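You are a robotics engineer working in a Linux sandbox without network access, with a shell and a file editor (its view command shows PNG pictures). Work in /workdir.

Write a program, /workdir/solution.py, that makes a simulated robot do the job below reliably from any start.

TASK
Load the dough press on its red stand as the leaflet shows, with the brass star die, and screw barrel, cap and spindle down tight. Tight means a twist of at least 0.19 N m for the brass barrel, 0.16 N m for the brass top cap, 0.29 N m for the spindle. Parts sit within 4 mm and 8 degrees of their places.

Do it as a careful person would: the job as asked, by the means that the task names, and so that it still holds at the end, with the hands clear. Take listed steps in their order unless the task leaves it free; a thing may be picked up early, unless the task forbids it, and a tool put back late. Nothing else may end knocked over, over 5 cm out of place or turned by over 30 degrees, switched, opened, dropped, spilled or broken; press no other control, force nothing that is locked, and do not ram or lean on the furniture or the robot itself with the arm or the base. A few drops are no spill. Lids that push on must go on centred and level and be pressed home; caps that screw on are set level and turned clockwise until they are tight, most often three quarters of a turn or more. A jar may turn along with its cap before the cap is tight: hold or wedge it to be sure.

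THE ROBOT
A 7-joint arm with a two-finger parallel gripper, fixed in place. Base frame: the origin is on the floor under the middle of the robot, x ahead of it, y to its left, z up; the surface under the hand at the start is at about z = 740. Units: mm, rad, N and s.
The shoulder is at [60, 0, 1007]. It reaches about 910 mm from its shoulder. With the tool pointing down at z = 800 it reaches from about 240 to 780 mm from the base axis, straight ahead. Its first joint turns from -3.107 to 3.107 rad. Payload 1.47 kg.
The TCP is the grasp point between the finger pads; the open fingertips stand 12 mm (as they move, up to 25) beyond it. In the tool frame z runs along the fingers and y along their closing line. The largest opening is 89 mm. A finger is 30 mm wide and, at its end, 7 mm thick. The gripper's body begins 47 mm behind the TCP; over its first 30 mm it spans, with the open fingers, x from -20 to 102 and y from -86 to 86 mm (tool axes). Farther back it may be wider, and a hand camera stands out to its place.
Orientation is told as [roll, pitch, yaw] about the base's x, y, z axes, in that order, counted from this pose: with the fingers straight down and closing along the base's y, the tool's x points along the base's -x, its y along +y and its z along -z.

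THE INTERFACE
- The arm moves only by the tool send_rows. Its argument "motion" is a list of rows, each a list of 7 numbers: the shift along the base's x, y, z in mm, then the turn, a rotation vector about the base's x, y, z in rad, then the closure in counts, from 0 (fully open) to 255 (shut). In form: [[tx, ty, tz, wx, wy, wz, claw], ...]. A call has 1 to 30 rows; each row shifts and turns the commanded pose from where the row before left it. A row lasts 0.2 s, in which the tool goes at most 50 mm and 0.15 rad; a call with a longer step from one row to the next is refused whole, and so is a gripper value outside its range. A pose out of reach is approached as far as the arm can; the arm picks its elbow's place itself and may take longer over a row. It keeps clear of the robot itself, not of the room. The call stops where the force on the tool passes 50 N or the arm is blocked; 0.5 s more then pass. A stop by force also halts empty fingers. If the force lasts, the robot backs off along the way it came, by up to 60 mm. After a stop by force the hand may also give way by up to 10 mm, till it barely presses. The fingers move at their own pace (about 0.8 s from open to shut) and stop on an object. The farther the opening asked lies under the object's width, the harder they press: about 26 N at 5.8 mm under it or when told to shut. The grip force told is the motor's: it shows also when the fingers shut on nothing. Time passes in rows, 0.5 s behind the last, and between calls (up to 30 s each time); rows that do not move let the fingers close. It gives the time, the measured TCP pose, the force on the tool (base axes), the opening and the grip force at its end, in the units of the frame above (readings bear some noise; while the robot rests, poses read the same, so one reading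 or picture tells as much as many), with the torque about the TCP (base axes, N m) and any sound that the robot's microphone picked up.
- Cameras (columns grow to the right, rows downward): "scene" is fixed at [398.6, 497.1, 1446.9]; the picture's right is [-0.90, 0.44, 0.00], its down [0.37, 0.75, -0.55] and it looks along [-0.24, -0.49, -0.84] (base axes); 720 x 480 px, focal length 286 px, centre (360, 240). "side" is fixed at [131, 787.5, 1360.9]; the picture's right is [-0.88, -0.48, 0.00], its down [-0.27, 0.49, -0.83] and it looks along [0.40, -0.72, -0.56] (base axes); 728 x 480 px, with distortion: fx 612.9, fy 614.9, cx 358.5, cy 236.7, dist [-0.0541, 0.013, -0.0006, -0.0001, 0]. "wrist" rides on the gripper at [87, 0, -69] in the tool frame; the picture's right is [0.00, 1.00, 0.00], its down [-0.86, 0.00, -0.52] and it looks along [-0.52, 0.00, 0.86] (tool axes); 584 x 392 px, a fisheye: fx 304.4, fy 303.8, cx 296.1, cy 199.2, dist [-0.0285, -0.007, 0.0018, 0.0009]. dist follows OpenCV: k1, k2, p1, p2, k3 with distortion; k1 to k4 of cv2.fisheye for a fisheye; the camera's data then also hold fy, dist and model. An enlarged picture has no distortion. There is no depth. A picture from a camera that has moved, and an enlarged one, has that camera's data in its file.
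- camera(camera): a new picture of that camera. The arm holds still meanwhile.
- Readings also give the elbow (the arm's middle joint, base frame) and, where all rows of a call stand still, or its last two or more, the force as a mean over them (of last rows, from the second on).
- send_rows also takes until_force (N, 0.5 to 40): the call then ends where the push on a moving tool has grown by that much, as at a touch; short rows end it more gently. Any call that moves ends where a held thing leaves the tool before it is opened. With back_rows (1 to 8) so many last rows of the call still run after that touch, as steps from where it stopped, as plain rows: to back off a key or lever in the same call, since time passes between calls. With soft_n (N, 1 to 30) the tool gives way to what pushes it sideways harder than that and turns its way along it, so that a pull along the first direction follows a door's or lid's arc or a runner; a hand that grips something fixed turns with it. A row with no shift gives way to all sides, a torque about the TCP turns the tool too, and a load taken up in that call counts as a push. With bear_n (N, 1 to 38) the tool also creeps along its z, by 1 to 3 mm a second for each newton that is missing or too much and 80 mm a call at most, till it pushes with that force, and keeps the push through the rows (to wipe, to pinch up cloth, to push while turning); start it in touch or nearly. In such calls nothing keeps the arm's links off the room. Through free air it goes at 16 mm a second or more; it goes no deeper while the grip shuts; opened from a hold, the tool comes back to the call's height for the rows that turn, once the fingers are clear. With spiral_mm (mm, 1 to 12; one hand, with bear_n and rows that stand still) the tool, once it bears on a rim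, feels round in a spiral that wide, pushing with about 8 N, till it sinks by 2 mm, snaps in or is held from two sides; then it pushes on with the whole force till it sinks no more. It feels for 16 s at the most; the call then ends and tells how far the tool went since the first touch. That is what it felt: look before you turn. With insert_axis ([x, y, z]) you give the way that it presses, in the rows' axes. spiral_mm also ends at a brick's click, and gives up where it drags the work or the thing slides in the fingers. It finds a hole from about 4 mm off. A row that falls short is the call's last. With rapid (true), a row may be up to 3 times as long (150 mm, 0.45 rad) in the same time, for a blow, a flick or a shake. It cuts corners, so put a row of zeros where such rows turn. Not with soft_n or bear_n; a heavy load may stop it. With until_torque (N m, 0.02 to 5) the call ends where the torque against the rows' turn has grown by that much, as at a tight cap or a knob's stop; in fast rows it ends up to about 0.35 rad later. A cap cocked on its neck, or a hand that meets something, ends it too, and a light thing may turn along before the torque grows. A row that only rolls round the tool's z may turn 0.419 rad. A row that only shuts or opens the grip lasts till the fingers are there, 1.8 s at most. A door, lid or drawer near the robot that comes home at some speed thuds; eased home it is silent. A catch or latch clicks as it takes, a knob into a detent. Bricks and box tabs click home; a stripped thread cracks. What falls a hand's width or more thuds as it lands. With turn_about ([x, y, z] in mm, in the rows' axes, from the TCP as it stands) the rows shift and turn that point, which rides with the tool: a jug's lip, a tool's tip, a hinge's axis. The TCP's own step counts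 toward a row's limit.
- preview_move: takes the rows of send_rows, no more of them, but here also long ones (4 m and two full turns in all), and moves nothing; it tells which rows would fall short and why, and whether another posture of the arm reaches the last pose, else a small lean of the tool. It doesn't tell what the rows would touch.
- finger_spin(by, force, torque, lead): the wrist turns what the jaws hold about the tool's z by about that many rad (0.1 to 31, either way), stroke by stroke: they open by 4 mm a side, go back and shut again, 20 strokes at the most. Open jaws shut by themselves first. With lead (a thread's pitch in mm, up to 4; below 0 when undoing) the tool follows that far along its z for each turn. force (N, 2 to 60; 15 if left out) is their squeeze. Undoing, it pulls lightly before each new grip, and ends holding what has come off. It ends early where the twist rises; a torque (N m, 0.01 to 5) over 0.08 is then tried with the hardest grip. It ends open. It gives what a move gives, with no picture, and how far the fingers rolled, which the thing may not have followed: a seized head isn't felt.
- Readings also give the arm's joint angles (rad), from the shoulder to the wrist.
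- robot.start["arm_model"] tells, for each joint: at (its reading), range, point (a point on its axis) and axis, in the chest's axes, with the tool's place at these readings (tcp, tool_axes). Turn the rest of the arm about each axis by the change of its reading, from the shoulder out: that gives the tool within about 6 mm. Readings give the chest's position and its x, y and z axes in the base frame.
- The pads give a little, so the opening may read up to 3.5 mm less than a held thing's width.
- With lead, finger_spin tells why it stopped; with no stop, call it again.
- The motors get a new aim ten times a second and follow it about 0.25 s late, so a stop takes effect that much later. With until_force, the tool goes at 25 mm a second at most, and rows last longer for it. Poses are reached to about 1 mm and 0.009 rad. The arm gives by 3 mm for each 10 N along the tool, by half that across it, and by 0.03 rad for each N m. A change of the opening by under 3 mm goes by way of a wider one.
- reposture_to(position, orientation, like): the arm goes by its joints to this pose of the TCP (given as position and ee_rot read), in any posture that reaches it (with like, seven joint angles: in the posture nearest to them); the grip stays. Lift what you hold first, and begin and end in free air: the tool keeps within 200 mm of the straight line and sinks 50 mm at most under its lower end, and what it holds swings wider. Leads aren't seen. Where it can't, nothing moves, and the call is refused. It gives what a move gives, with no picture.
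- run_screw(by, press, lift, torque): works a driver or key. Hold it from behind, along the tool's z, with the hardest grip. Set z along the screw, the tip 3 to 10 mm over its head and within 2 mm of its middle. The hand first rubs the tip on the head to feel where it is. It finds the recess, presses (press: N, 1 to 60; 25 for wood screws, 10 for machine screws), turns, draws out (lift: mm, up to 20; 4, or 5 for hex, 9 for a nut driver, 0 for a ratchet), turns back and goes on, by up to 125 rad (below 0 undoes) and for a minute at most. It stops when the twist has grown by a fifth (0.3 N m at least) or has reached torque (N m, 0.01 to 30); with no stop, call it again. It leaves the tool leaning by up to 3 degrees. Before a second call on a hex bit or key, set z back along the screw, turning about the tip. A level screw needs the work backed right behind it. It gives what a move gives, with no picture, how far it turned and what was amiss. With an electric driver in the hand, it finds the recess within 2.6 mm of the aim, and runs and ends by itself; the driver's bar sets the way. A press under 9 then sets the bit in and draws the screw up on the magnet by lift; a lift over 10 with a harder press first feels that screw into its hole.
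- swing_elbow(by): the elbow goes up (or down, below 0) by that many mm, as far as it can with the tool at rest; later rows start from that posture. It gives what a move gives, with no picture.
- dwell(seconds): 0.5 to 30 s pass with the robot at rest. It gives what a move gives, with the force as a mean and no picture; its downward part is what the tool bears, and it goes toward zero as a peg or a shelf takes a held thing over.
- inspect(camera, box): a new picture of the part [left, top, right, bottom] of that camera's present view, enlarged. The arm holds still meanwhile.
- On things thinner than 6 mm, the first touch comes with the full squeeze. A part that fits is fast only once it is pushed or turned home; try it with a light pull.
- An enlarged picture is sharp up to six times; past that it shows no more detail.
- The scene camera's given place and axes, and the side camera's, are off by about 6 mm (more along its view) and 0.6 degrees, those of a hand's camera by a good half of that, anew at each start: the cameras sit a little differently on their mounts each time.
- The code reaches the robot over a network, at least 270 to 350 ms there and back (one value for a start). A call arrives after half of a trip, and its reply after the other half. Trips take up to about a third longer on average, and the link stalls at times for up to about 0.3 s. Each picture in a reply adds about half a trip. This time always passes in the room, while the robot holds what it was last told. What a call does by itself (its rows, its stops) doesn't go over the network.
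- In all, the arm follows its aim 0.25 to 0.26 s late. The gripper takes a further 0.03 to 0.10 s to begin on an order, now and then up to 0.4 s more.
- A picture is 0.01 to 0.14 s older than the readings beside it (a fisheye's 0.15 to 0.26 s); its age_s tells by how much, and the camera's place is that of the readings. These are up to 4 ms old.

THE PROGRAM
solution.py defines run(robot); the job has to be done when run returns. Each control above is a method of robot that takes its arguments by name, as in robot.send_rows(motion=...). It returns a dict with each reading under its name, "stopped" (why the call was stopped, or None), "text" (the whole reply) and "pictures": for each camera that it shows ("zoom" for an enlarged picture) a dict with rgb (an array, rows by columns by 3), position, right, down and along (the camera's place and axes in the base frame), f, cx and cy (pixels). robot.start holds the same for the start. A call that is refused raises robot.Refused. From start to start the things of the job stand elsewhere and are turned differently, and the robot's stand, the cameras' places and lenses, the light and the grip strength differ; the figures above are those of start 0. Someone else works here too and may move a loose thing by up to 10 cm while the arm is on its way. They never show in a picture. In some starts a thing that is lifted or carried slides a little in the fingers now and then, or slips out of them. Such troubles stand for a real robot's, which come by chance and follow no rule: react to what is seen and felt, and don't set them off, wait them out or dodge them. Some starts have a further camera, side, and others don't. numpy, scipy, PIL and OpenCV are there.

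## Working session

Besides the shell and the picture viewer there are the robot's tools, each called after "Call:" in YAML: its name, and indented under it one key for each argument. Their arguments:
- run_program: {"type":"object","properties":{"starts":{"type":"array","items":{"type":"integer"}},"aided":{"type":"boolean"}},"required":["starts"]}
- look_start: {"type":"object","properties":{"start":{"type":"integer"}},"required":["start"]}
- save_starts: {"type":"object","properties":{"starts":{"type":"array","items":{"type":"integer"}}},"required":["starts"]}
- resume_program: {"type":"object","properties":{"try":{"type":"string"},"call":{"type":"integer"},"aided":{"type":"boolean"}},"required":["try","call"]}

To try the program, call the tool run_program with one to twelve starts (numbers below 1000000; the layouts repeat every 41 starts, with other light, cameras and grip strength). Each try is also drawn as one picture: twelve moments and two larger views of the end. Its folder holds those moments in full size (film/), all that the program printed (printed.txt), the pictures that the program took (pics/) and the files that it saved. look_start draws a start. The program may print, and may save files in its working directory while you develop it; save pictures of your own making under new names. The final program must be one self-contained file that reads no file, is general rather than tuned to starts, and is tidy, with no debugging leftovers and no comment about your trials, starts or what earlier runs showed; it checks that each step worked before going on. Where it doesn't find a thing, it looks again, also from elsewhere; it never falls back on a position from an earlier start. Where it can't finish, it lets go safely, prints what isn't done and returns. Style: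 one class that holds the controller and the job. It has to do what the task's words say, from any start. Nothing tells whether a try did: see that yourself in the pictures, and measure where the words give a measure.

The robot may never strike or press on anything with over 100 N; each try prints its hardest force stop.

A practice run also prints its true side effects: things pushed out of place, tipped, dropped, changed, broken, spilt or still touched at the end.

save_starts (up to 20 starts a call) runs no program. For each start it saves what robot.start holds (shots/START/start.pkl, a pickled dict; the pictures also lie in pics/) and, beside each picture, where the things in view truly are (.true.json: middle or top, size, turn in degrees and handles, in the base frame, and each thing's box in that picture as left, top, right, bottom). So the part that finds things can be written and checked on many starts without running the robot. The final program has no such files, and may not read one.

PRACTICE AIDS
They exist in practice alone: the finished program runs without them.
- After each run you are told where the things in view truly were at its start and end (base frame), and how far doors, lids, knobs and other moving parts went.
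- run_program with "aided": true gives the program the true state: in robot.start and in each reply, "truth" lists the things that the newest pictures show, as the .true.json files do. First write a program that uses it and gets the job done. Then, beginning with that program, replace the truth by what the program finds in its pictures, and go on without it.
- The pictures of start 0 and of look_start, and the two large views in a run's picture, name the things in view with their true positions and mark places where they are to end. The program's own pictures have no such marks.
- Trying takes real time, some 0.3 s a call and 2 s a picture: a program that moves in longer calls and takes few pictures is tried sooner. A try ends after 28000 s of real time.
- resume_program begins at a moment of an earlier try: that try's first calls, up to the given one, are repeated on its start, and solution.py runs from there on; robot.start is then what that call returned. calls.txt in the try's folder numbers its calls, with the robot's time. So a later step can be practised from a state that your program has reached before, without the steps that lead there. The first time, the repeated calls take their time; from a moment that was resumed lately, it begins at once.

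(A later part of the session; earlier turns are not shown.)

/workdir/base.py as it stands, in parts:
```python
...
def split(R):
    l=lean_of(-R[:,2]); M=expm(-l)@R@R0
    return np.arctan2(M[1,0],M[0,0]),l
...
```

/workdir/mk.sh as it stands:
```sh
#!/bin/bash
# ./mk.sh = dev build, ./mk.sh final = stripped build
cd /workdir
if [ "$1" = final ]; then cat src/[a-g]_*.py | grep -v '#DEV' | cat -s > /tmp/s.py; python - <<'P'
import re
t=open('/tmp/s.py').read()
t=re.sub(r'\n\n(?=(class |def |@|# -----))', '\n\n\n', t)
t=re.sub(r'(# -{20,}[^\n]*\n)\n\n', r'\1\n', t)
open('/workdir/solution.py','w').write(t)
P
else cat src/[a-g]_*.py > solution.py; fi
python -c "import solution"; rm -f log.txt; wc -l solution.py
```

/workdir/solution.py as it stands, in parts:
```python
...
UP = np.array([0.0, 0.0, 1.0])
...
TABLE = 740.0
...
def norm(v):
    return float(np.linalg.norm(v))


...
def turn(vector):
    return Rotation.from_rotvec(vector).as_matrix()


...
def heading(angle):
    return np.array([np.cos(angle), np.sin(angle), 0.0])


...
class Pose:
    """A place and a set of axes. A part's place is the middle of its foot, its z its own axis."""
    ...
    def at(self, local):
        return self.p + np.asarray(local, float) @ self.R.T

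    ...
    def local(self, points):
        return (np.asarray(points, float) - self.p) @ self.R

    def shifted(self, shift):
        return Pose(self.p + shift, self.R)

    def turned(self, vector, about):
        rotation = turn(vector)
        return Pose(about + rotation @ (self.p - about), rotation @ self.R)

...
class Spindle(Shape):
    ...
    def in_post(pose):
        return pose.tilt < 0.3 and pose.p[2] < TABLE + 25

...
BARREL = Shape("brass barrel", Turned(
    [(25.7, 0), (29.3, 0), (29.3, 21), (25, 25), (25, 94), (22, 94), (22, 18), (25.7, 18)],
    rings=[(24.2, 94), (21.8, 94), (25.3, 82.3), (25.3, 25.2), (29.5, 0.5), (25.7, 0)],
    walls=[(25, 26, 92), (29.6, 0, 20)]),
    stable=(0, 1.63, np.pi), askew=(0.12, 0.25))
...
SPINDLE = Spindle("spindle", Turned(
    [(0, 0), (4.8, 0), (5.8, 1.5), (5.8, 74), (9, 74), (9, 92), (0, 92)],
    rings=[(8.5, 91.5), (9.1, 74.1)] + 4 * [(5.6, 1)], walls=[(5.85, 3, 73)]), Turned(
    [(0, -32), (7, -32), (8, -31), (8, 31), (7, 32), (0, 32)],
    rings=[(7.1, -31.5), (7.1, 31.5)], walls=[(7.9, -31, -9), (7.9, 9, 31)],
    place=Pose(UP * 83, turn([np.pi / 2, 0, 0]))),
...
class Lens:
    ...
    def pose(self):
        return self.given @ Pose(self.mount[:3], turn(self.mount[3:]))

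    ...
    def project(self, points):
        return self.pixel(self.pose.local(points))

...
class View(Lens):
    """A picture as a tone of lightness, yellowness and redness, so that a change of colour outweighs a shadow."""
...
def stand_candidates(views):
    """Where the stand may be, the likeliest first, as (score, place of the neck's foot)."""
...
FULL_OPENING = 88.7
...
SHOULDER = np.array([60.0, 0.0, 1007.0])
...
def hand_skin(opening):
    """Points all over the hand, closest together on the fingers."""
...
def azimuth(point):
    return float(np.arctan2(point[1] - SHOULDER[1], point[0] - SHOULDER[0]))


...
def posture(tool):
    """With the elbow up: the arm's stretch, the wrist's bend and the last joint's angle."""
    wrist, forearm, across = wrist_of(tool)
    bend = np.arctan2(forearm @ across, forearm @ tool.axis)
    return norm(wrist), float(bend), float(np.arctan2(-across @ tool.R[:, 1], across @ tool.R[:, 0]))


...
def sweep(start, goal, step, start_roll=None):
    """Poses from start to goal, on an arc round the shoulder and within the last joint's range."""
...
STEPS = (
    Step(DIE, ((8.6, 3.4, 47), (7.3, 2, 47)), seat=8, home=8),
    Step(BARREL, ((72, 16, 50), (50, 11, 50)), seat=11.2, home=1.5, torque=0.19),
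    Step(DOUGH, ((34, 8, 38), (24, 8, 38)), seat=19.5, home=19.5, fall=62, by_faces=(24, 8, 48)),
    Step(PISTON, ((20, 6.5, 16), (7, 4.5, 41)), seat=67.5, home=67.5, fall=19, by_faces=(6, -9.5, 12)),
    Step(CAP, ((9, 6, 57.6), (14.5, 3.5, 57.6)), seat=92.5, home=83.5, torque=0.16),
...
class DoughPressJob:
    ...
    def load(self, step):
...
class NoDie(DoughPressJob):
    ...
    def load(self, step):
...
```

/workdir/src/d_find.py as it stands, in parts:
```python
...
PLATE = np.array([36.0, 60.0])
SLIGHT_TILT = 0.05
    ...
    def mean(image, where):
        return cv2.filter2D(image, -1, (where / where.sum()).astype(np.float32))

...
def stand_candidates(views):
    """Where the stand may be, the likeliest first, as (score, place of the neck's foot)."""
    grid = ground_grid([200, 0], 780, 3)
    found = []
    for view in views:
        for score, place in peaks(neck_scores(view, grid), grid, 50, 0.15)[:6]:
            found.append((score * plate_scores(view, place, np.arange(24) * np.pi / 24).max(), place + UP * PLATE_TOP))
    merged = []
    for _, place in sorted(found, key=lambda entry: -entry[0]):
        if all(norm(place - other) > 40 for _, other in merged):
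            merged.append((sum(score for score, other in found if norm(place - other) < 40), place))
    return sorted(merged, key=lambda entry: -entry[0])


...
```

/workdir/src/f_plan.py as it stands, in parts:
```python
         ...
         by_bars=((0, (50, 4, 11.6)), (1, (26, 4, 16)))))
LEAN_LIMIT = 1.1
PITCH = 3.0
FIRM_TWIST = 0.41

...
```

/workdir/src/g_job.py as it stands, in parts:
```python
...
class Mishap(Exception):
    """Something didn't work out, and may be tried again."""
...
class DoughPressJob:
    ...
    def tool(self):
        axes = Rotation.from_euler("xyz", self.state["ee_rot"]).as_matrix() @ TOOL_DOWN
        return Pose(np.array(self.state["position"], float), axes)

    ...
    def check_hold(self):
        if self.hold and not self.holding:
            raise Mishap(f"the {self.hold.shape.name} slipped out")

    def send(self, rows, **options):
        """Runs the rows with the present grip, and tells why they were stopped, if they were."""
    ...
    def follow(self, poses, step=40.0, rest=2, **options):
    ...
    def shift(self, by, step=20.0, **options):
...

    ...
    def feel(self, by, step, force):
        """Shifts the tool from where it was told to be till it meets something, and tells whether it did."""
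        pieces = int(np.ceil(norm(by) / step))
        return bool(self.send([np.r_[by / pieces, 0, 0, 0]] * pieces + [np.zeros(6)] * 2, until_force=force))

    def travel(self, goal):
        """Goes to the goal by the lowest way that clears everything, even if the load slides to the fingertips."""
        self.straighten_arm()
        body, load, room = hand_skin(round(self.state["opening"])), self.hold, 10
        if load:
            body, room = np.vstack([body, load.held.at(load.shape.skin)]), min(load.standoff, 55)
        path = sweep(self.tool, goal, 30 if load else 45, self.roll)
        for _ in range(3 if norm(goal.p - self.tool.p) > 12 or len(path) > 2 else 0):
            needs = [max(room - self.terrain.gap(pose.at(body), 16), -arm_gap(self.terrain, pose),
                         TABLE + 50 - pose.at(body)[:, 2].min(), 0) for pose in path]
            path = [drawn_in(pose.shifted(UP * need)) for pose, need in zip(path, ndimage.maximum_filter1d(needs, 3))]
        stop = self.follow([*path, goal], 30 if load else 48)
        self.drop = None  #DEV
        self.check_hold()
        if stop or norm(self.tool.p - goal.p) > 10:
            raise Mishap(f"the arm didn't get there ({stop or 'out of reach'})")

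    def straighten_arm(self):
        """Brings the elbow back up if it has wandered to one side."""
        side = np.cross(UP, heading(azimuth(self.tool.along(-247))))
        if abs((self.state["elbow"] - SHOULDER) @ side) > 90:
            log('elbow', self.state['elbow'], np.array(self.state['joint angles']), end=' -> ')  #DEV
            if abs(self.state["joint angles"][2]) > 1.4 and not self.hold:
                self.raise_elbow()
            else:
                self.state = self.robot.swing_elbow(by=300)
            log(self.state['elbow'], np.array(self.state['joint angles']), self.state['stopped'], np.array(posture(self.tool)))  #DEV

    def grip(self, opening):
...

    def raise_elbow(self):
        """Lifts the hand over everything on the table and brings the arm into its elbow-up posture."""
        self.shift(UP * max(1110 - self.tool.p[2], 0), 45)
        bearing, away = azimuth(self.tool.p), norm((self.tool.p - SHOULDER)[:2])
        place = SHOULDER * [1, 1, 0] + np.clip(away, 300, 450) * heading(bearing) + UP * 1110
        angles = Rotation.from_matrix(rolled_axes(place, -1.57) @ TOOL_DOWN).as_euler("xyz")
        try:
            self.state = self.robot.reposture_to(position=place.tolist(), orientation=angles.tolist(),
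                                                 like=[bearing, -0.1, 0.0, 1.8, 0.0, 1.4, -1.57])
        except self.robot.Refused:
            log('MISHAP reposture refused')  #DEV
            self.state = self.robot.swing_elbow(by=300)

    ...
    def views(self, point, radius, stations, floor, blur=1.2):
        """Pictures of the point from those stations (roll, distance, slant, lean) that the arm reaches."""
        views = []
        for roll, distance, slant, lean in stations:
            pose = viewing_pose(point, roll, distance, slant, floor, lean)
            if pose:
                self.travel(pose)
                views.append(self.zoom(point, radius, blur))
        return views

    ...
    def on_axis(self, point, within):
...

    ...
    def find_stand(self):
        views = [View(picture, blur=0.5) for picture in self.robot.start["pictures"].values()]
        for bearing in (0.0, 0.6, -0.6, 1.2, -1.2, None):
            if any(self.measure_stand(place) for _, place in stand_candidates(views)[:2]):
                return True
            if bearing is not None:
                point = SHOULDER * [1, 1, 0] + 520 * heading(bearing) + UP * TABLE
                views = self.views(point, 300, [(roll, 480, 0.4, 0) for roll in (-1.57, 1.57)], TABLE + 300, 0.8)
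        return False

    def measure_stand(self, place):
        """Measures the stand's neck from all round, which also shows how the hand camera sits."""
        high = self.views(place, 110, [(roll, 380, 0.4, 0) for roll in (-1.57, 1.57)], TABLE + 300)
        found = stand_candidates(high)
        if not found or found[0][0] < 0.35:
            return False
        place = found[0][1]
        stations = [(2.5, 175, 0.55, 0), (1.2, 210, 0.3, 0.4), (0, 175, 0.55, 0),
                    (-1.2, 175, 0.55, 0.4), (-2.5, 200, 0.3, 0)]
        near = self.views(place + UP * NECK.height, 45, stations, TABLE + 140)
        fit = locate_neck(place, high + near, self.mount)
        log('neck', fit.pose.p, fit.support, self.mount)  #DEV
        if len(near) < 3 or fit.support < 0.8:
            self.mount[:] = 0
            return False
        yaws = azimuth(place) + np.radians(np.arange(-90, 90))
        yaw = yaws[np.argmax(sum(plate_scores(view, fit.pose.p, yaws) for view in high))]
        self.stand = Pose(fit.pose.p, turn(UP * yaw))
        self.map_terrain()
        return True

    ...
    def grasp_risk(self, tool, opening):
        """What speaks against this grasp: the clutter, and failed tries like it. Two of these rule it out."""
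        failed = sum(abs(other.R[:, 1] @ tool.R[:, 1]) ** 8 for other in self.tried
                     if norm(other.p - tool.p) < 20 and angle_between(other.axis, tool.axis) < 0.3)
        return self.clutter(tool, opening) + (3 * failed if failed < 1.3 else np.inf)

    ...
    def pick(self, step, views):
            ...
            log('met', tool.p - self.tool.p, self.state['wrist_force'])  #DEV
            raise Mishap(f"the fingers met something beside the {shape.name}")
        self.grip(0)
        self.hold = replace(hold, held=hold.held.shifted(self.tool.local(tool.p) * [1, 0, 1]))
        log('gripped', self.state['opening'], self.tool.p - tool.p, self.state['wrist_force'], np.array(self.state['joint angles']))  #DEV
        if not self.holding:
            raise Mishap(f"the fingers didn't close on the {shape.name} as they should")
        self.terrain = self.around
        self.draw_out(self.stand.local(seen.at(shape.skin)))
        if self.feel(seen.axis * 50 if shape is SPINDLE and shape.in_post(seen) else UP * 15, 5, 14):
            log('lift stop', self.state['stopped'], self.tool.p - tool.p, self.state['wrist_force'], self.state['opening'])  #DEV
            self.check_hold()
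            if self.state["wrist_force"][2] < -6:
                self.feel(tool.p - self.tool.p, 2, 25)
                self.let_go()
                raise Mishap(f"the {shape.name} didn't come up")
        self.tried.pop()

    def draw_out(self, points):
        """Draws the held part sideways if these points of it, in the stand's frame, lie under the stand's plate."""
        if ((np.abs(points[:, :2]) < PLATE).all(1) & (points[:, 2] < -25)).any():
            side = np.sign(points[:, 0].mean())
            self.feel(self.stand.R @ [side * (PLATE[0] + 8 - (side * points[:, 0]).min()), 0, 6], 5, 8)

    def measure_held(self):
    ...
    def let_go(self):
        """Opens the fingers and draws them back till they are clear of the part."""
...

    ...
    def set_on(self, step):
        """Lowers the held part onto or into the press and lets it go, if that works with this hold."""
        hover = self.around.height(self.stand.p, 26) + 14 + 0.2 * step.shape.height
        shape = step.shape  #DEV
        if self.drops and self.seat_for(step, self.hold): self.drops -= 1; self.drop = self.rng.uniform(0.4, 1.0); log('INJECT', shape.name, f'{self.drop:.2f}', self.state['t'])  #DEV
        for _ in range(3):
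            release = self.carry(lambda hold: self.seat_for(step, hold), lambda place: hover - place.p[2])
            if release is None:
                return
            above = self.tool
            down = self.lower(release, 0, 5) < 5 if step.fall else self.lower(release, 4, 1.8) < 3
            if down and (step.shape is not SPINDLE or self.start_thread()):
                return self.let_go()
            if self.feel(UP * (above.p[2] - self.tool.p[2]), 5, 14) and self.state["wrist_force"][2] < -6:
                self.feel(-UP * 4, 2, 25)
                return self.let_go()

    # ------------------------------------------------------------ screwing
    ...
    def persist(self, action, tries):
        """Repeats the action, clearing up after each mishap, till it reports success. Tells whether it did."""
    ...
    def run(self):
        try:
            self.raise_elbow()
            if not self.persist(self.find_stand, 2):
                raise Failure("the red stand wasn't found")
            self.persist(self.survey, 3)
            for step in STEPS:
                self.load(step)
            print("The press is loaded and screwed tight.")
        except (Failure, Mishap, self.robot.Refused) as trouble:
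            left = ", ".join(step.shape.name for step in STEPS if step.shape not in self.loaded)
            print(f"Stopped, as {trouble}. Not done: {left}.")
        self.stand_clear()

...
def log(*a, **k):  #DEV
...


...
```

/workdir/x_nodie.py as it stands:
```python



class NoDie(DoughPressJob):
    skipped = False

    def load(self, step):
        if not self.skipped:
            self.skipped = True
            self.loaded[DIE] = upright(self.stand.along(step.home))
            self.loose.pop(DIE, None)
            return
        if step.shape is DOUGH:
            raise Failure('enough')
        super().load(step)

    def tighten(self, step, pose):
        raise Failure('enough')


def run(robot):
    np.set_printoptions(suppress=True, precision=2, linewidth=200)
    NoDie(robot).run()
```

View /workdir/v/o.png

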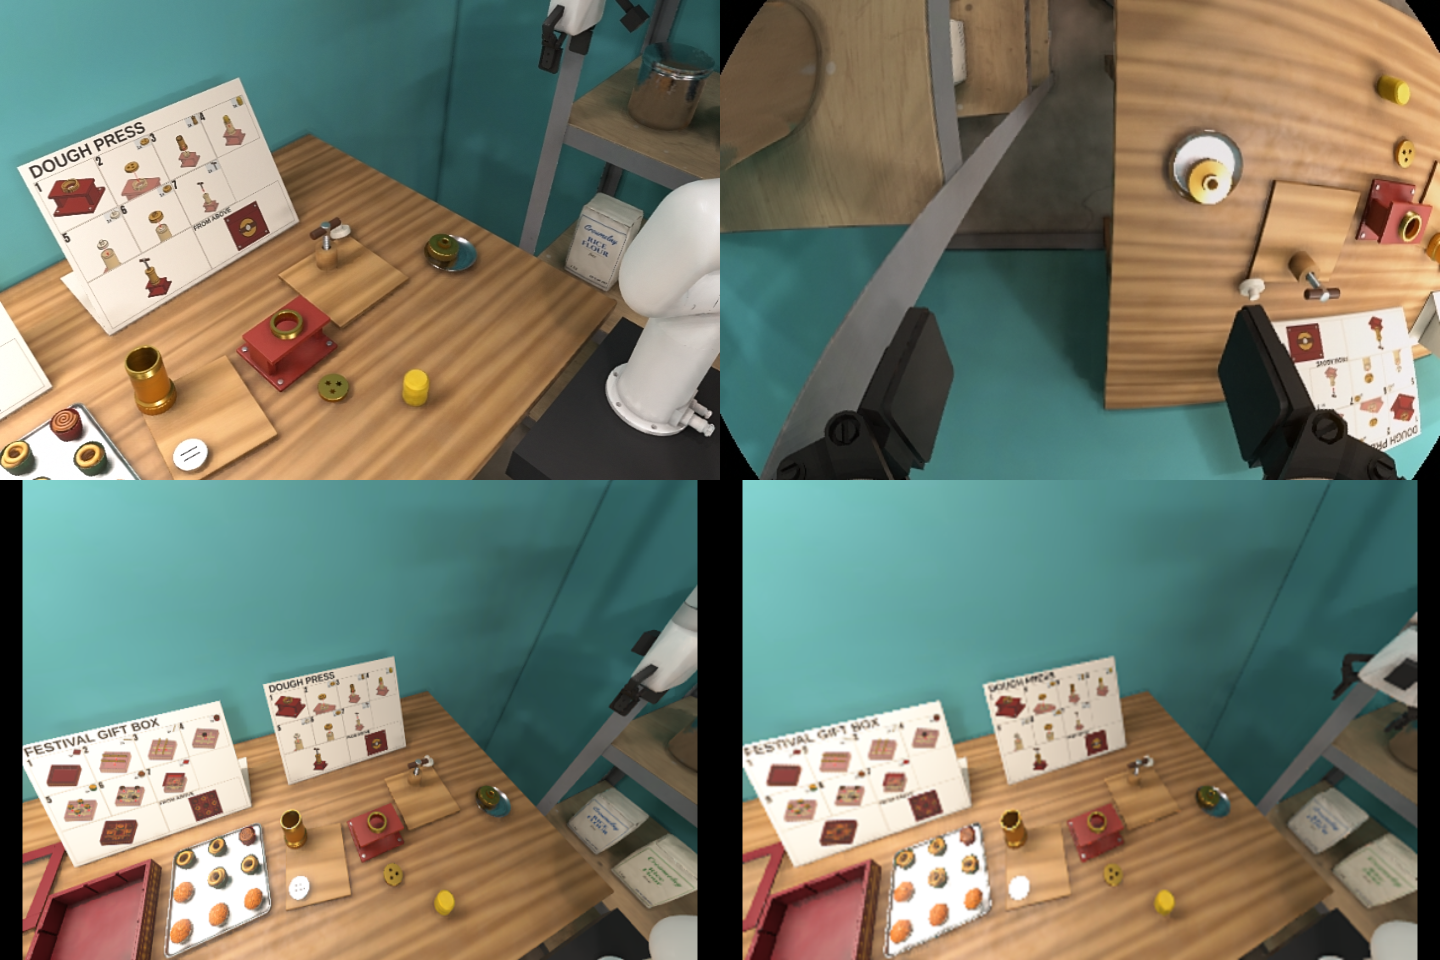

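```bash
cd /workdir; cat > t24.py <<'P'
import pickle,glob,json,numpy as np,solution as S
from solution import *
np.set_printoptions(suppress=True,precision=2,linewidth=200)
for f in sorted(glob.glob('shots/*/start.pkl'),key=lambda f:(int(f.split('/')[1])%41,int(f.split('/')[1]))):
    n=int(f.split('/')[1]); s=pickle.load(open(f,'rb'))
    T={}
    for g in glob.glob(f'shots/{n}/pics/*.true.json'):
        for t in json.load(open(g))['things']: T[t['name']]=t
    tin=[(T[k]['centre'][:2],T[k]['yaw']) for k in T if k=='rice flour tin']
    c=stand_candidates([View(p,blur=.5) for p in s['pictures'].values()])
    print(n,np.round(s['position']),np.array(s['ee_rot']),np.round(s['elbow']),s['joint angles'][6],tin[:1],[(round(float(a),2),b[:2].tolist()) for a,b in c[:2]])
P
python t24.py
```

```text
0 [ 431.   17. 1026.] [0. 0. 0.] [  67. -200. 1225.] -2.494 [] [(1.53, [569.0, 273.0]), (0.22, [782.0, -57.0])]
1 [ 468.   14. 1019.] [0. 0. 0.] [  90. -181. 1239.] -2.555 [] [(1.34, [515.0, 21.0]), (0.19, [599.0, 717.0])]
2 [ 458.  274. 1008.] [0. 0. 0.] [ 110.   33. 1297.] -2.538 [] [(1.26, [635.0, -180.0]), (0.14, [905.0, -510.0])]
3 [ 344.  161. 1091.] [0. 0. 0.] [  30. -117. 1280.] -2.386 [] [(1.26, [620.0, 120.0]), (0.27, [-100.0, -285.0])]
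4 [ 412. -183. 1038.] [0. 0. 0.] [  41.   32. 1304.] 2.604 [] [(1.24, [527.0, 117.0]), (0.29, [500.0, 207.0])]
5 [ 529.  -73. 1015.] [0. 0. 0.] [ 185.  174. 1207.] 2.374 [] [(1.41, [518.0, 216.0]), (0.24, [785.0, 21.0])]
6 [ 425.  323. 1022.] [0. 0. 0.] [ 106.   41. 1299.] -2.417 [] [(1.34, [515.0, 222.0]), (0.19, [539.0, 780.0])]
7 [ 213.  362. 1097.] [0. 0. 0.] [  48.  -30. 1302.] -1.969 [] [(1.4, [524.0, 318.0]), (0.19, [725.0, 75.0])]
8 [ 328.  421. 1024.] [0. 0. 0.] [ 100.   61. 1296.] -2.136 [] [(0.68, [515.0, 318.0]), (0.21, [752.0, 759.0])]
541 [ 406. -195. 1114.] [0. 0. 0.] [  42.   19. 1302.] 2.601 [([300.0, -440.0], 90.0)] [(1.47, [521.0, 327.0]), (0.37, [743.0, 198.0])]
9 [ 423.  292. 1092.] [0. 0. 0.] [  92.   24. 1303.] -2.464 [] [(1.68, [521.0, 315.0]), (0.3, [785.0, 129.0])]
10 [ 411.  256. 1101.] [0. 0. 0.] [  67.    7. 1303.] -2.512 [] [(1.73, [524.0, 219.0]), (0.31, [728.0, 30.0])]
11 [ 223.  400. 1109.] [0. 0. 0.] [  63.    6. 1306.] -1.958 [] [(1.63, [572.0, 270.0]), (0.2, [806.0, 21.0])]
12 [ 453.   96. 1052.] [0. 0. 0.] [  57.  -59. 1300.] -2.735 [] [(1.11, [578.0, 267.0]), (0.33, [719.0, -12.0])]
13 [ 333.  134. 1077.] [0. 0. 0.] [  10. -141. 1266.] -2.384 [] [(1.76, [521.0, 324.0]), (0.34, [776.0, 102.0])]
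14 [ 311.  368. 1083.] [0. 0. 0.] [  73.   19. 1304.] -2.173 [] [(1.61, [557.0, 273.0]), (0.22, [809.0, 54.0])]
15 [ 388.  -57. 1097.] [0. 0. 0.] [  11. -202. 1218.] -2.665 [] [(1.5, [503.0, 279.0]), (0.22, [749.0, 189.0])]
16 [ 370.  302. 1106.] [0. 0. 0.] [  64.    7. 1306.] -2.372 [] [(1.58, [566.0, 321.0]), (0.3, [785.0, 735.0])]
17 [ 363.  147. 1099.] [0. 0. 0.] [  87. -163. 1256.] -2.217 [] [(1.61, [521.0, 315.0]), (0.35, [737.0, 129.0])]
18 [ 357. -156. 1110.] [0. 0. 0.] [  -8.   53. 1294.] 2.609 [] [(1.6, [560.0, 75.0]), (0.24, [746.0, -273.0])]
19 [  36. -363. 1080.] [0. 0. 0.] [  66.   60. 1300.] 1.504 [] [(1.45, [392.0, -492.0]), (0.18, [449.0, -747.0])]
20 [ 380.  242. 1089.] [0. 0. 0.] [  45.  -26. 1299.] -2.461 [] [(1.51, [518.0, 219.0]), (0.17, [-118.0, -174.0])]
21 [ 271.  336. 1089.] [0. 0. 0.] [  45.  -23. 1302.] -2.135 [] [(1.85, [527.0, 327.0]), (0.23, [779.0, 183.0])]
22 [ 438.  -13. 1067.] [0. 0. 0.] [  59. -194. 1236.] -2.597 [] [(1.32, [527.0, 327.0]), (0.25, [743.0, 54.0])]
23 [ 425.   33. 1111.] [0. 0. 0.] [  71. -176. 1250.] -2.515 [] [(1.32, [530.0, 315.0]), (0.25, [746.0, 768.0])]
24 [ 224.  351. 1028.] [0. 0. 0.] [  43.  -35. 1304.] -2.004 [] [(0.97, [560.0, 312.0]), (0.23, [449.0, -252.0])]
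25 [ 295.  438. 1065.] [0. 0. 0.] [  95.   58. 1297.] -2.063 [] [(1.45, [521.0, 303.0]), (0.12, [713.0, 252.0])]
26 [ 319.  392. 1034.] [0. 0. 0.] [  84.   36. 1301.] -2.154 [] [(1.64, [497.0, 450.0]), (0.28, [767.0, 555.0])]
27 [ 398.  237. 1087.] [0. 0. 0.] [  58.  -16. 1304.] -2.494 [] [(0.82, [569.0, 69.0]), (0.41, [581.0, 780.0])]
28 [ 408.  143. 1052.] [0. 0. 0.] [  58. -101. 1287.] -2.477 [] [(1.68, [527.0, 324.0]), (0.37, [752.0, 69.0])]
29 [ 437.  -36. 1042.] [-0. -0.  0.] [  54. -206. 1224.] -2.611 [([350.0, -440.0], 90.0)] [(1.5, [572.0, 324.0]), (0.27, [815.0, 174.0])]
30 [  65.  449. 1112.] [0. 0. 0.] [  60.   28. 1303.] -1.583 [] [(1.36, [419.0, 522.0]), (0.34, [278.0, -177.0])]
```

```bash
cd /workdir; cat > t25.py <<'P'
import pickle,glob,json,numpy as np,solution as S,cv2
from solution import *
np.set_printoptions(suppress=True,precision=2,linewidth=200)
s=pickle.load(open('shots/541/start.pkl','rb'))
V={k:View(p) for k,p in s['pictures'].items()}
# shelf's front corner at the post: side, wrist, scene pixels
obs={'side':(566*728/720,124),'wrist':((960-720)*584/720,215*392/480)}
r=least_squares(lambda p:np.concatenate([V[k].project(p)-np.array(o) for k,o in obs.items()]),[450,-290,950.]); print(r.x,r.fun)
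ims=[]
for k in ('side','wrist','scene'):
    im=V[k].rgb[...,::-1].copy()
    for y,c in ((-250,(0,0,255)),(-270,(0,255,0)),(-290,(255,0,0))):
        for x in range(100,460,10): cv2.circle(im,V[k].project(np.array([x,y,950.])).astype(int),1,c,-1)
    for z in range(0,1400,20): cv2.circle(im,V[k].project(np.array([r.x[0],r.x[1],z])).astype(int),1,(0,255,255),-1)
    for x in range(150,950,10): cv2.circle(im,V[k].project(np.array([x,-160,740.])).astype(int),1,(255,255,255),-1)
    ims.append(cv2.resize(im,(720,480)))
cv2.imwrite('v/o.png',np.hstack(ims[:2]))
# parts' spread in the stand frame
import re
for f in sorted(glob.glob('shots/*/start.pkl'),key=lambda f:int(f.split('/')[1])):
    n=int(f.split('/')[1]); T={}
    for g in glob.glob(f'shots/{n}/pics/*.true.json'):
        for t in json.load(open(g))['things']: T[t['name']]=t
    s=pickle.load(open(f,'rb')); c=stand_candidates([View(p,blur=.5) for p in s['pictures'].values()])[0][1]
    if 'spindle board' not in T: continue
    yaw=np.radians(45*round((T['spindle board']['yaw']+90)/45)); st=Pose(c,turn(UP*yaw))
    L={k.split()[-1]:st.local(T[k]['centre'])[:2].round() for k in T if k in [x.shape.name for x in STEPS]}
    k=min(L,key=lambda k:L[k][1]); print(n,st.local(SHOULDER)[:2].round(),k,L[k],end=' | ')
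P
python t25.py
```

```text
[ 426.86 -280.04  964.28] [-5.03 -3.96 -0.62 -2.89]
0 [-509. -273.] cap [-101. -253.] | 1 [-455.  -21.] cap [  34. -401.] | 4 [-467. -117.] piston [ 151. -358.] | 5 [-458. -216.] cap [  50. -322.] | 6 [-455. -222.] roll [-118. -290.] | 9 [-461. -315.] roll [ 158. -291.] | 10 [-464. -219.] roll [  91. -317.] | 12 [-518. -267.] roll [-178. -375.] | 13 [ -97. -555.] roll [  66. -370.] | 15 [-443. -279.] roll [ 107. -419.] | 17 [-461. -315.] roll [  86. -307.] | 18 [-500.  -75.] piston [ 102. -297.] | 20 [-458. -219.] roll [  34. -437.] | 22 [-467. -327.] roll [ -19. -436.] | 23 [-470. -315.] roll [-213. -356.] | 26 [-627.   -9.] piston [-171. -407.] | 28 [-467. -324.] cap [ 138. -344.] | 29 [-512. -324.] roll [ -95. -422.] | 
```

View /workdir/v/o.png

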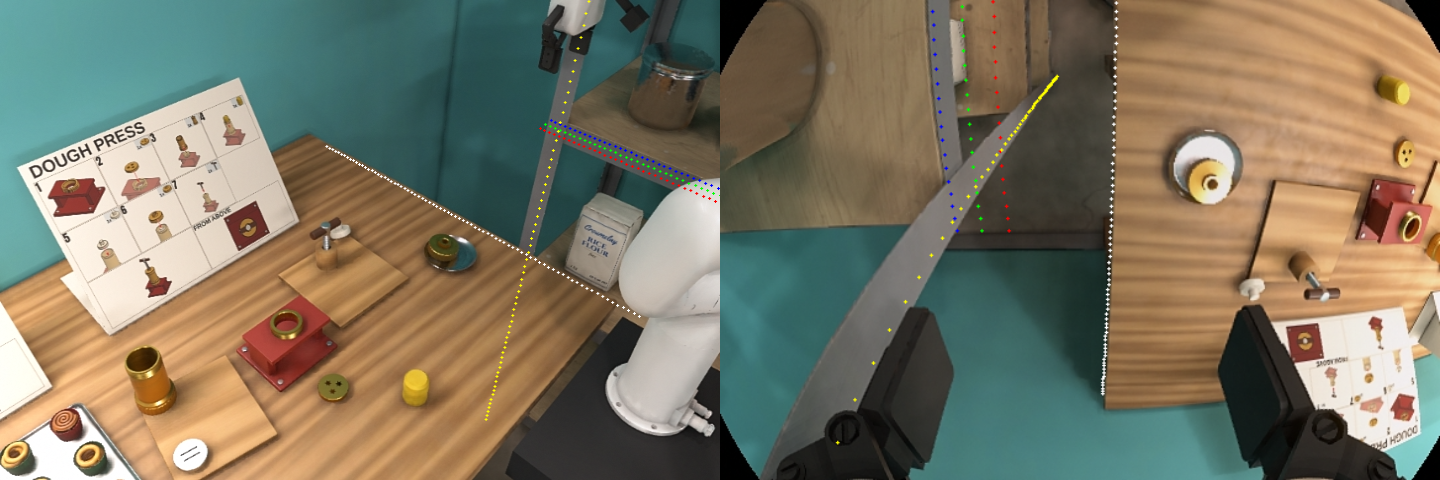

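```bash
cd /workdir; python - <<'P'
def sub(f,a,b,n=1):
    t=open(f).read(); assert t.count(a)==n,(f,a,t.count(a)); open(f,'w').write(t.replace(a,b))
g='src/g_job.py'; f='src/f_plan.py'; d='src/d_find.py'
sub(f,"LEAN_LIMIT = 1.1\n","LEAN_LIMIT = 1.1\nSIDE_ROOM = 545.0\n")
sub(g,'''        pieces = int(np.ceil(norm(by) / step))
        return bool(self.send([np.r_[by / pieces''','''        pieces = max(1, int(np.ceil(norm(by) / step)))
        return bool(self.send([np.r_[by / pieces''')
sub(g,'''    def travel(self, goal):''','''    def overhang(self, tool):
        """How far the hand would stand out past the ends of the work area, towards the furniture there."""
        if self.stand is None:
            return np.zeros(3)
        beside = self.stand.local(tool.at(hand_skin(FULL_OPENING)))[:, 1]
        return self.stand.R[:, 1] * (max(beside.max() - SIDE_ROOM, 0) + min(beside.min() + SIDE_ROOM, 0))

    def travel(self, goal):''')
sub(g,'''        path = sweep(self.tool, goal, 30 if load else 45, self.roll)
''','''        path = [pose.shifted(-self.overhang(pose)) for pose in sweep(self.tool, goal, 30 if load else 45, self.roll)]
''')
sub(g,'''                self.travel(pose)
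''','''                self.travel(pose.shifted(-self.overhang(pose)))
''')
sub(g,'''        """What speaks against this grasp: the clutter, and failed tries like it. Two of these rule it out."""
''','''        """What speaks against this grasp: clutter and failed tries like it. Two of these or an overhang rule it out."""
''')
sub(g,"(3 * failed if failed < 1.3 else np.inf)","(3 * failed if failed < 1.3 and not self.overhang(tool).any() else np.inf)")
sub(g,'''                self.raise_elbow()
            else:''','''                self.raise_elbow(azimuth((self.stand or self.tool).p))
            else:''')
sub(g,'''    def raise_elbow(self):
        """Lifts the hand over everything on the table and brings the arm into its elbow-up posture."""
        self.shift(UP * max(1110 - self.tool.p[2], 0), 45)
        bearing, away = azimuth(self.tool.p), norm((self.tool.p - SHOULDER)[:2])
''','''    def raise_elbow(self, bearing):
        """Lifts the hand, swings it over the table to this bearing and there takes the elbow-up posture."""
        self.shift(UP * max(1110 - self.tool.p[2], 0), 45)
        angle, away = bearing - azimuth(self.tool.p), norm((self.tool.p - SHOULDER)[:2])
        self.follow([self.tool.turned(UP * part, SHOULDER) for part in np.linspace(0, angle, int(12 * abs(angle)) + 2)])
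''')
sub(g,'''        views = [View(picture, blur=0.5) for picture in self.robot.start["pictures"].values()]
        for bearing in (0.0, 0.6, -0.6, 1.2, -1.2, None):
            if any(self.measure_stand(place) for _, place in stand_candidates(views)[:2]):
                return True
            if bearing is not None:
                point = SHOULDER * [1, 1, 0] + 520 * heading(bearing) + UP * TABLE
                views = self.views(point, 300, [(roll, 480, 0.4, 0) for roll in (-1.57, 1.57)], TABLE + 300, 0.8)
        return False
''','''        """Measures the stand where the first pictures show it or, failing that, where a look around does."""
        places = stand_candidates([View(picture, blur=0.5) for picture in self.robot.start["pictures"].values()])
        self.raise_elbow(azimuth(places[0]) if places else 0.0)
        for bearing in (0.0, 0.6, 1.2, -0.6, -1.2, None):
            if any(map(self.measure_stand, places[:1])):
                return True
            if bearing is not None:
                point = SHOULDER * [1, 1, 0] + 520 * heading(bearing) + UP * TABLE
                stations = [(roll, 480, 0.4, 0) for roll in (-1.57, 1.57)]
                places = stand_candidates(self.views(point, 300, stations, TABLE + 300, 0.8))
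        return False
''')
sub(g,"if any(map(self.measure_stand, places[:1])):","if places and self.measure_stand(places[0]):")
sub(g,'''        if not found or found[0][0] < 0.35:
            return False
        place = found[0][1]
''','''        if not found:
            return False
        place = found[0]
''')
sub(g,'''            self.raise_elbow()
            if not self.persist(self.find_stand, 2):''','''            if not self.persist(self.find_stand, 2):''')
sub(d,'''    """Where the stand may be, the likeliest first, as (score, place of the neck's foot)."""''','''    """Where the foot of the stand's neck may be, the likeliest place first."""''')
sub(d,'''    return sorted(merged, key=lambda entry: -entry[0])
''','''    return [place for score, place in sorted(merged, key=lambda entry: -entry[0]) if score > 0.35]
''')
sub(g,'''        self.draw_out(self.stand.local(seen.at(shape.skin)))
        if self.feel(seen.axis * 50 if shape is SPINDLE and shape.in_post(seen) else UP * 15, 5, 14):
            log('lift stop', self.state['stopped'], self.tool.p - tool.p, self.state['wrist_force'], self.state['opening'])  #DEV
            self.check_hold()
            if self.state["wrist_force"][2] < -6:
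                self.feel(tool.p - self.tool.p, 2, 25)
                self.let_go()
                raise Mishap(f"the {shape.name} didn't come up")
        self.tried.pop()

    def draw_out(self, points):
        """Draws the held part sideways if these points of it, in the stand's frame, lie under the stand's plate."""
        if ((np.abs(points[:, :2]) < PLATE).all(1) & (points[:, 2] < -25)).any():
            side = np.sign(points[:, 0].mean())
            self.feel(self.stand.R @ [side * (PLATE[0] + 8 - (side * points[:, 0]).min()), 0, 6], 5, 8)
''','''        self.work_free(shape, seen)
        if not self.lift(seen.axis * 50 if shape is SPINDLE and shape.in_post(seen) else UP * 15):
            raise Mishap(f"the {shape.name} didn't come up")
        self.tried.pop()

    def work_free(self, shape, pose):
        """Unscrews the held part if it is the barrel on the neck, or draws it out if it lies under the plate."""
        points = self.stand.local(pose.at(shape.skin))
        if shape is BARREL and self.on_axis(pose.p, 3) and self.hold.pitch < SLIGHT_TILT:
            self.state = self.robot.finger_spin(by=-25, force=20, lead=-PITCH)
            log('UNDO', self.state['text'][:700])  #DEV
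            self.grip(0)
        elif ((np.abs(points[:, :2]) < PLATE).all(1) & (points[:, 2] < -25)).any():
            side = np.sign(points[:, 0].mean())
            self.feel(self.stand.R @ [side * (PLATE[0] + 8 - (side * points[:, 0]).min()), 0, 6], 5, 8)

    def lift(self, by):
        """Lifts the held part gently and tells whether it came up. If it is caught, it is let go where it is."""
        start = self.tool.p
        for _ in range(3):
            if not self.feel(start + by - self.tool.p, 5, 14):
                return True
            log('lift stop', self.state['stopped'][:60], self.tool.p - start, self.state['wrist_force'], self.state['opening'])  #DEV
            self.check_hold()
        self.feel(start - self.tool.p, 2, 14)
        self.let_go()
        return False
''')
sub(g,'''            if self.feel(UP * (above.p[2] - self.tool.p[2]), 5, 14) and self.state["wrist_force"][2] < -6:
                self.feel(-UP * 4, 2, 25)
                return self.let_go()
''','''            if not self.lift(UP * (above.p[2] - self.tool.p[2])):
                return
''')
P
./mk.sh; awk 'length>120 && !/#DEV/' solution.py; grep -h 'lift stop' runs/0[34]*/log.txt | sed 's/; the commanded.*got//' | cut -c1-200 | tail -20; cat x_nodie.py >> solution.py
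```

```text
1812 solution.py
lift stop stopped in row 5: the held thing left the tool; the commanded pose is now the measured one [ 0.27  0.34 14.18] [-0.5, 0.0, -0.4] 0.1
lift stop stopped in row 12: the held thing left the tool; the commanded pose is now the measured one [-0.14 -0.2  49.39] [-0.4, -0.2, -0.1] 0.1
lift stop stopped in row 12: the held thing left the tool; the commanded pose is now the measured one [ 1.33 -0.84 48.81] [0.0, -0.1, -0.3] 0.0
lift stop stopped in row 9: the held thing left the tool; the commanded pose is now the measured one [ 0.94 -0.1  37.58] [-0.6, 0.2, 0.0] 0.2
lift stop stopped in row 5: the held thing left the tool; the commanded pose is now the measured one [ 0.41  0.16 15.2 ] [0.8, 0.4, -1.0] 0.0
lift stop stopped in row 5: the held thing left the tool; the commanded pose is now the measured one [ 0.61  0.14 15.8 ] [0.1, 0.3, -1.3] 0.0
```

Call:
run_program:
  starts: [541,548,552]
  aided: true

```text
start 541: the program ran to its end; ended at 600 s after 194 calls; force stops 0; side effects: none; picture: runs/052_start541/film.png
truly, at the start (base frame, mm): brass star die middle [417.0, 322.0, 746.0], turned 160.0 degrees; dough roll middle [320.0, 244.0, 764.0], turned -109.0 degrees; white piston middle [666.0, 63.0, 760.0], turned 49.0 degrees; brass barrel middle [590.0, 522.0, 797.0], turned 111.0 degrees; brass top cap middle [487.0, -40.0, 760.0], turned 144.0 degrees; spindle middle [619.0, 141.0, 796.0], turned -92.0 degrees; rice flour tin lid middle [300.0, -440.0, 1064.0], turned 90.0 degrees; rice flour tin middle [300.0, -440.0, 1008.0], turned 90.0 degrees; split dal tin middle [130.0, -440.0, 998.0], turned 90.0 degrees; steel saucer middle [473.0, -43.0, 746.0], turned 80.0 degrees
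truly, at the end (base frame, mm): brass star die middle [520.0, 321.0, 816.0], turned 155.0 degrees; dough roll middle [320.0, 244.0, 764.0], turned -109.0 degrees; white piston middle [666.0, 63.0, 760.0], turned 49.0 degrees; brass barrel middle [520.0, 320.0, 860.0], turned 42.0 degrees; brass top cap middle [487.0, -40.0, 760.0], turned 144.0 degrees; spindle middle [619.0, 141.0, 796.0], turned -92.0 degrees; spindle board middle [574.0, 143.0, 765.0], turned -92.0 degrees; die board middle [514.0, 489.0, 745.0], turned -101.0 degrees; steel ribbon die middle [473.0, 539.0, 755.0], turned -101.0 degrees; steel saucer middle [473.0, -43.0, 746.0], turned 80.0 degrees; press leaflet middle [851.0, 301.0, 873.0], turned -91.0 degrees; orange laddu middle [490.0, 640.0, 763.0], turned -176.0 degrees
Trying again: the brass barrel didn't come up.
Stopped, as enough. Not done: brass barrel, dough roll, white piston, brass top cap, spindle.

start 548: the program ran to its end; ended at 468 s after 169 calls; force stops 0; side effects: none; picture: runs/052_start548/film.png
truly, at the start (base frame, mm): brass star die middle [414.0, 162.0, 746.0], turned 26.0 degrees; dough roll middle [610.0, -140.0, 764.0], turned -140.0 degrees; white piston middle [697.0, 266.0, 753.0], turned 118.0 degrees; brass barrel middle [558.0, 492.0, 797.0], turned 66.0 degrees; brass top cap middle [435.0, 40.0, 752.0], turned -42.0 degrees; spindle middle [627.0, 89.0, 796.0], turned -89.0 degrees; spindle board middle [582.0, 88.0, 765.0], turned -89.0 degrees
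truly, at the end (base frame, mm): brass star die middle [520.0, 270.0, 816.0], turned 33.0 degrees; dough roll middle [610.0, -140.0, 764.0], turned -140.0 degrees; white piston middle [697.0, 266.0, 753.0], turned 118.0 degrees; brass barrel middle [520.0, 270.0, 860.0], turned -140.0 degrees; brass top cap middle [435.0, 40.0, 752.0], turned -42.0 degrees; spindle middle [627.0, 89.0, 796.0], turned -89.0 degrees; spindle board middle [582.0, 88.0, 765.0], turned -89.0 degrees; die board middle [515.0, 461.0, 745.0], turned -90.0 degrees; steel ribbon die middle [465.0, 503.0, 755.0], turned -90.0 degrees; steel saucer middle [515.0, -75.0, 746.0], turned 90.0 degrees; press leaflet middle [851.0, 249.0, 873.0], turned -93.0 degrees; orange laddu middle [490.0, 590.0, 763.0], turned -176.0 degrees
Stopped, as enough. Not done: brass barrel, dough roll, white piston, brass top cap, spindle.

start 552: the program ran to its end; ended at 452 s after 161 calls; force stops 0; side effects: none; picture: runs/052_start552/film.png
truly, at the start (base frame, mm): brass star die middle [534.0, -489.0, 753.0], turned -151.0 degrees; dough roll middle [211.0, -435.0, 764.0], turned 148.0 degrees; white piston middle [228.0, -684.0, 763.0], turned 99.0 degrees; brass barrel middle [299.0, -371.0, 787.0], turned 178.0 degrees; brass top cap middle [424.0, -569.0, 757.0], turned -174.0 degrees; spindle middle [341.0, -716.0, 796.0], turned -133.0 degrees
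truly, at the end (base frame, mm): brass star die middle [383.0, -495.0, 816.0], turned -132.0 degrees; dough roll middle [211.0, -435.0, 764.0], turned 148.0 degrees; white piston middle [228.0, -684.0, 763.0], turned 99.0 degrees; brass barrel middle [382.0, -495.0, 860.0], turned -134.0 degrees; brass top cap middle [424.0, -569.0, 757.0], turned -174.0 degrees; spindle middle [341.0, -716.0, 796.0], turned -133.0 degrees; die board middle [547.0, -388.0, 745.0], turned -133.0 degrees; steel ribbon die middle [539.0, -323.0, 755.0], turned -133.0 degrees; spindle board middle [308.0, -685.0, 765.0], turned -133.0 degrees; orange laddu middle [587.0, -248.0, 763.0], turned 139.0 degrees; cup of fried rings middle [638.0, -299.0, 760.0], turned -80.0 degrees; cup of fried coils middle [690.0, -351.0, 760.0], turned 61.0 degrees; orange laddu middle [638.0, -196.0, 763.0], turned 92.0 degrees
Trying again: the brass barrel slipped out.
Stopped, as enough. Not done: brass barrel, dough roll, white piston, brass top cap, spindle.
```

```bash
cd /workdir; for s in 541 548 552; do echo == $s; awk '/die check red 1/{f=1} /LOADED/{f=0} f' runs/052_start$s/log.txt | grep -v '^TRUTH\|^elbow\|^pregrasp\|^ee_rot\|^wrist_t\|^chest\|^joint\|^examine\|star die' | sed 's/; the commanded.*got//' | cut -c1-220; grep -B1 -A3 finger_spin runs/052_start$s/calls.txt | tr '\n' ';'; done
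```

```text
== 541
die check red 1.00 gold 0.00 [0.86 0.21] [0.25 0.31] [158.  55.  39.]
grasp hold 0.00 lean 0.00 open 64 via None crowd 0.0 risk 0.00 [502.57   1.     0.05]
gripped 49.4 [0.73 0.81 0.35] [-0.3, -0.5, 0.4] [ 0.3   0.4   0.35  1.77 -0.15  1.    0.16]
UNDO t: 272.4
position: [520.2, 319.9, 902.1]
wrist_force: [-0.4, 0.8, -0.3]
mean force: [-0.23, 0.1, 0.02]
opening: 73.9
grip_force: 0.1
fingers rolled: -11.31
strokes: 9
lift stop stopped in row 3: the force on the tool changed by as much a [-0.1 -0.1 -1. ] [2.6, 1.5, 0.4] 49.3
lift stop stopped in row 3: the force on the tool changed by as much a [-0.1 -0.1 -2.7] [-1.1, -0.2, -1.0] 49.3
lift stop stopped in row 3: the force on the tool changed by as much a [-0.3  0.1 -3.4] [1.6, 1.3, 0.0] 49.3
MISHAP the brass barrel didn't come up 285.2
on press brass barrel [-0.05  0.14  9.35] tilt 0.1 sup 0.98 col 0.77 [0.5 0.4 0.2 t0/0]
die check red 1.00 gold 0.00 [0.86 0.21] [0.25 0.31] [151.  52.  37.]
grasp hold 0.00 lean 0.00 open 64 via None crowd 0.0 risk 0.02 [502.65   1.    -0.97]
gripped 49.1 [ 0.31 -0.99  0.04] [-2.6, 0.9, 1.0] [ 0.22  0.41  0.45  1.77 -0.2   1.01 -0.83]
UNDO t: 403.0
position: [520.2, 319.2, 898.5]
wrist_force: [-0.5, -0.6, 0.3]
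mean force: [0.15, 0.17, 0.05]
opening: 73.7
grip_force: 0.1
fingers rolled: -14.835
strokes: 6
held tied 0.90 1.2 level 0.63 -> [-0.5   0.51  6.07] 1.2 [0.7 0.6 0.5 t2/2]
held tied 0.89 0.1 level 0.89 -> [ 0.   -0.1  -0.51] 0.0 [0.8 0.4 0.9 t0/0]
set down brass barrel 0 lean 0.02 [403.19   0.69   0.01] [302.55 414.23   0.  ]
set on short 1.1 [-218.25   92.92  -61.24] True [-0.5, -0.3, -3.6] 48.8
grasp hold 0.00 lean 0.00 open 61 via None crowd 0.0 risk 0.31 [405.05   0.57   0.38]
gripped 46.7 [-0.32 -0.56 -0.23] [-0.8, -0.3, 0.9] [ 0.58  0.37  0.15  2.2  -0.09  0.57  0.45]
held tied 1.00 1.6 level 0.97 -> [-0.2  -0.11  0.16] 0.0 [-0.1 0.5 -0.3 t0/1]
set on short -0.3 [0.25 0.84 7.69] True [-1.0, 0.3, -0.4] 46.7
81 194.2 s send_rows;82 272.4 s finger_spin;83 274.4 s send_rows;84 275.9 s send_rows;85 277.4 s send_rows;--;108 333.2 s send_rows;109 403.0 s finger_spin;110 404.9 s send_rows;111 406.8 s send_rows;112 413.1 s send_rows;== 548
die check red 1.00 gold 0.00 [0.82 0.17] [0.17 0.23] [157.  57.  43.]
grasp hold 0.00 lean 0.00 open 64 via None crowd 0.0 risk 0.00 [475.89   0.96  -0.01]
gripped 48.7 [-0.21  0.35  0.37] [0.1, 0.9, 0.4] [ 0.19  0.3   0.37  1.9  -0.13  0.96  0.08]
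UNDO t: 250.8
position: [522.7, 272.6, 900.2]
wrist_force: [0.0, -1.0, 0.3]
mean force: [-0.09, -0.03, 0.03]
opening: 73.2
grip_force: 0.1
fingers rolled: -12.758
strokes: 6
lift stop stopped in row 3: the force on the tool changed by as much a [ 0.  -0.1 -0.4] [1.2, -0.3, -0.1] 49.2
held tied 0.70 0.2 slid 0.88 0.1 3.3 -> [3.26 0.24 5.34] 0.1 [-0.6 -0.6 2.0 t0/0]
held tied 0.87 0.0 level 0.87 -> [ 0.19 -0.42  0.06] 0.0 [-0.6 -0.4 1.7 t0/0]
set down brass barrel 0 lean 0.00 [405.98   0.72  -0.02] [307.52 411.44   0.  ]
set on short 2.1 [-211.36  143.19  -61.19] True [0.1, -0.9, -2.5] 49.2
grasp hold 0.00 lean 0.00 open 61 via None crowd 0.0 risk 0.03 [313.28   0.46  -0.49]
gripped 46.5 [ 1.07 -0.81  0.23] [0.4, 0.3, 2.8] [ 0.38  0.14  0.04  2.55 -0.01  0.46 -0.49]
held tied 0.97 2.2 level 0.97 -> [ 0.28  0.24 -0.41] 0.0 [-0.3 -0.4 1.3 t0/0]
set on short 0.7 [0.55 0.25 8.65] True [0.1, -0.3, 0.3] 46.5
81 189.2 s send_rows;82 250.8 s finger_spin;83 252.8 s send_rows;84 254.3 s send_rows;85 256.3 s send_rows;== 552
die check red 1.00 gold 0.00 [0.82 0.21] [0.25 0.33] [120.  41.  29.]
grasp hold 0.00 lean 0.00 open 64 via None crowd 0.0 risk 0.00 [531.05   1.05   0.05]
gripped 49.8 [-0.11  0.85 -0.27] [-0.6, 0.4, -0.2] [-0.56  0.53 -0.54  1.63  0.3   1.07 -0.14]
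UNDO t: 266.1
position: [382.3, -496.0, 897.6]
wrist_force: [0.2, 0.2, 0.1]
mean force: [0.14, 0.14, -0.01]
opening: 75.0
grip_force: 0.0
fingers rolled: -7.365
strokes: 9
STOP stopped in row 19: the held thing left the tool; the commanded pose is now the measured one 275.7 [62.6, -531.7, 841.1] [-0.3, 0.2, -0.2]
MISHAP the brass barrel slipped out 275.7
grasp hold 0.19 lean 0.30 open 61 via None crowd 1.0 risk 1.04 [601.94   1.05   1.09]
gripped 46.5 [ 0.26 -1.21 -0.38] [0.1, 0.9, 2.8] [-0.71  1.   -0.3   1.13  0.62  1.13  0.97]
held tied 1.00 0.5 level 0.99 -> [ 0.29  0.61 -0.56] 0.0 [-0.5 -0.5 0.5 t0/0]
set on short 1.3 [ 0.49 -0.21  9.68] True [0.1, -0.3, -1.1] 46.5
82 192.2 s send_rows;83 266.1 s finger_spin;84 268.0 s send_rows;85 269.8 s send_rows;86 275.7 s send_rows;
```

```bash
cd /workdir; python - <<'P'
def sub(f,a,b,n=1):
    t=open(f).read(); assert t.count(a)==n,(f,a,t.count(a)); open(f,'w').write(t.replace(a,b))
g='src/g_job.py'
sub(g,'''            self.state = self.robot.finger_spin(by=-25, force=20, lead=-PITCH)
            log('UNDO', self.state['text'][:700])  #DEV
            self.grip(0)
''','''            self.send([np.r_[UP, 0, 0, 0]] * 2 + [np.r_[0.1 * UP, 0.14 * UP]] * 15, until_force=20)
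            log('UNDO', self.state['stopped'], self.state['position'], self.state['wrist_force'])  #DEV
''')
P
./mk.sh; cat x_nodie.py >> solution.py
```

```text
1811 solution.py
```

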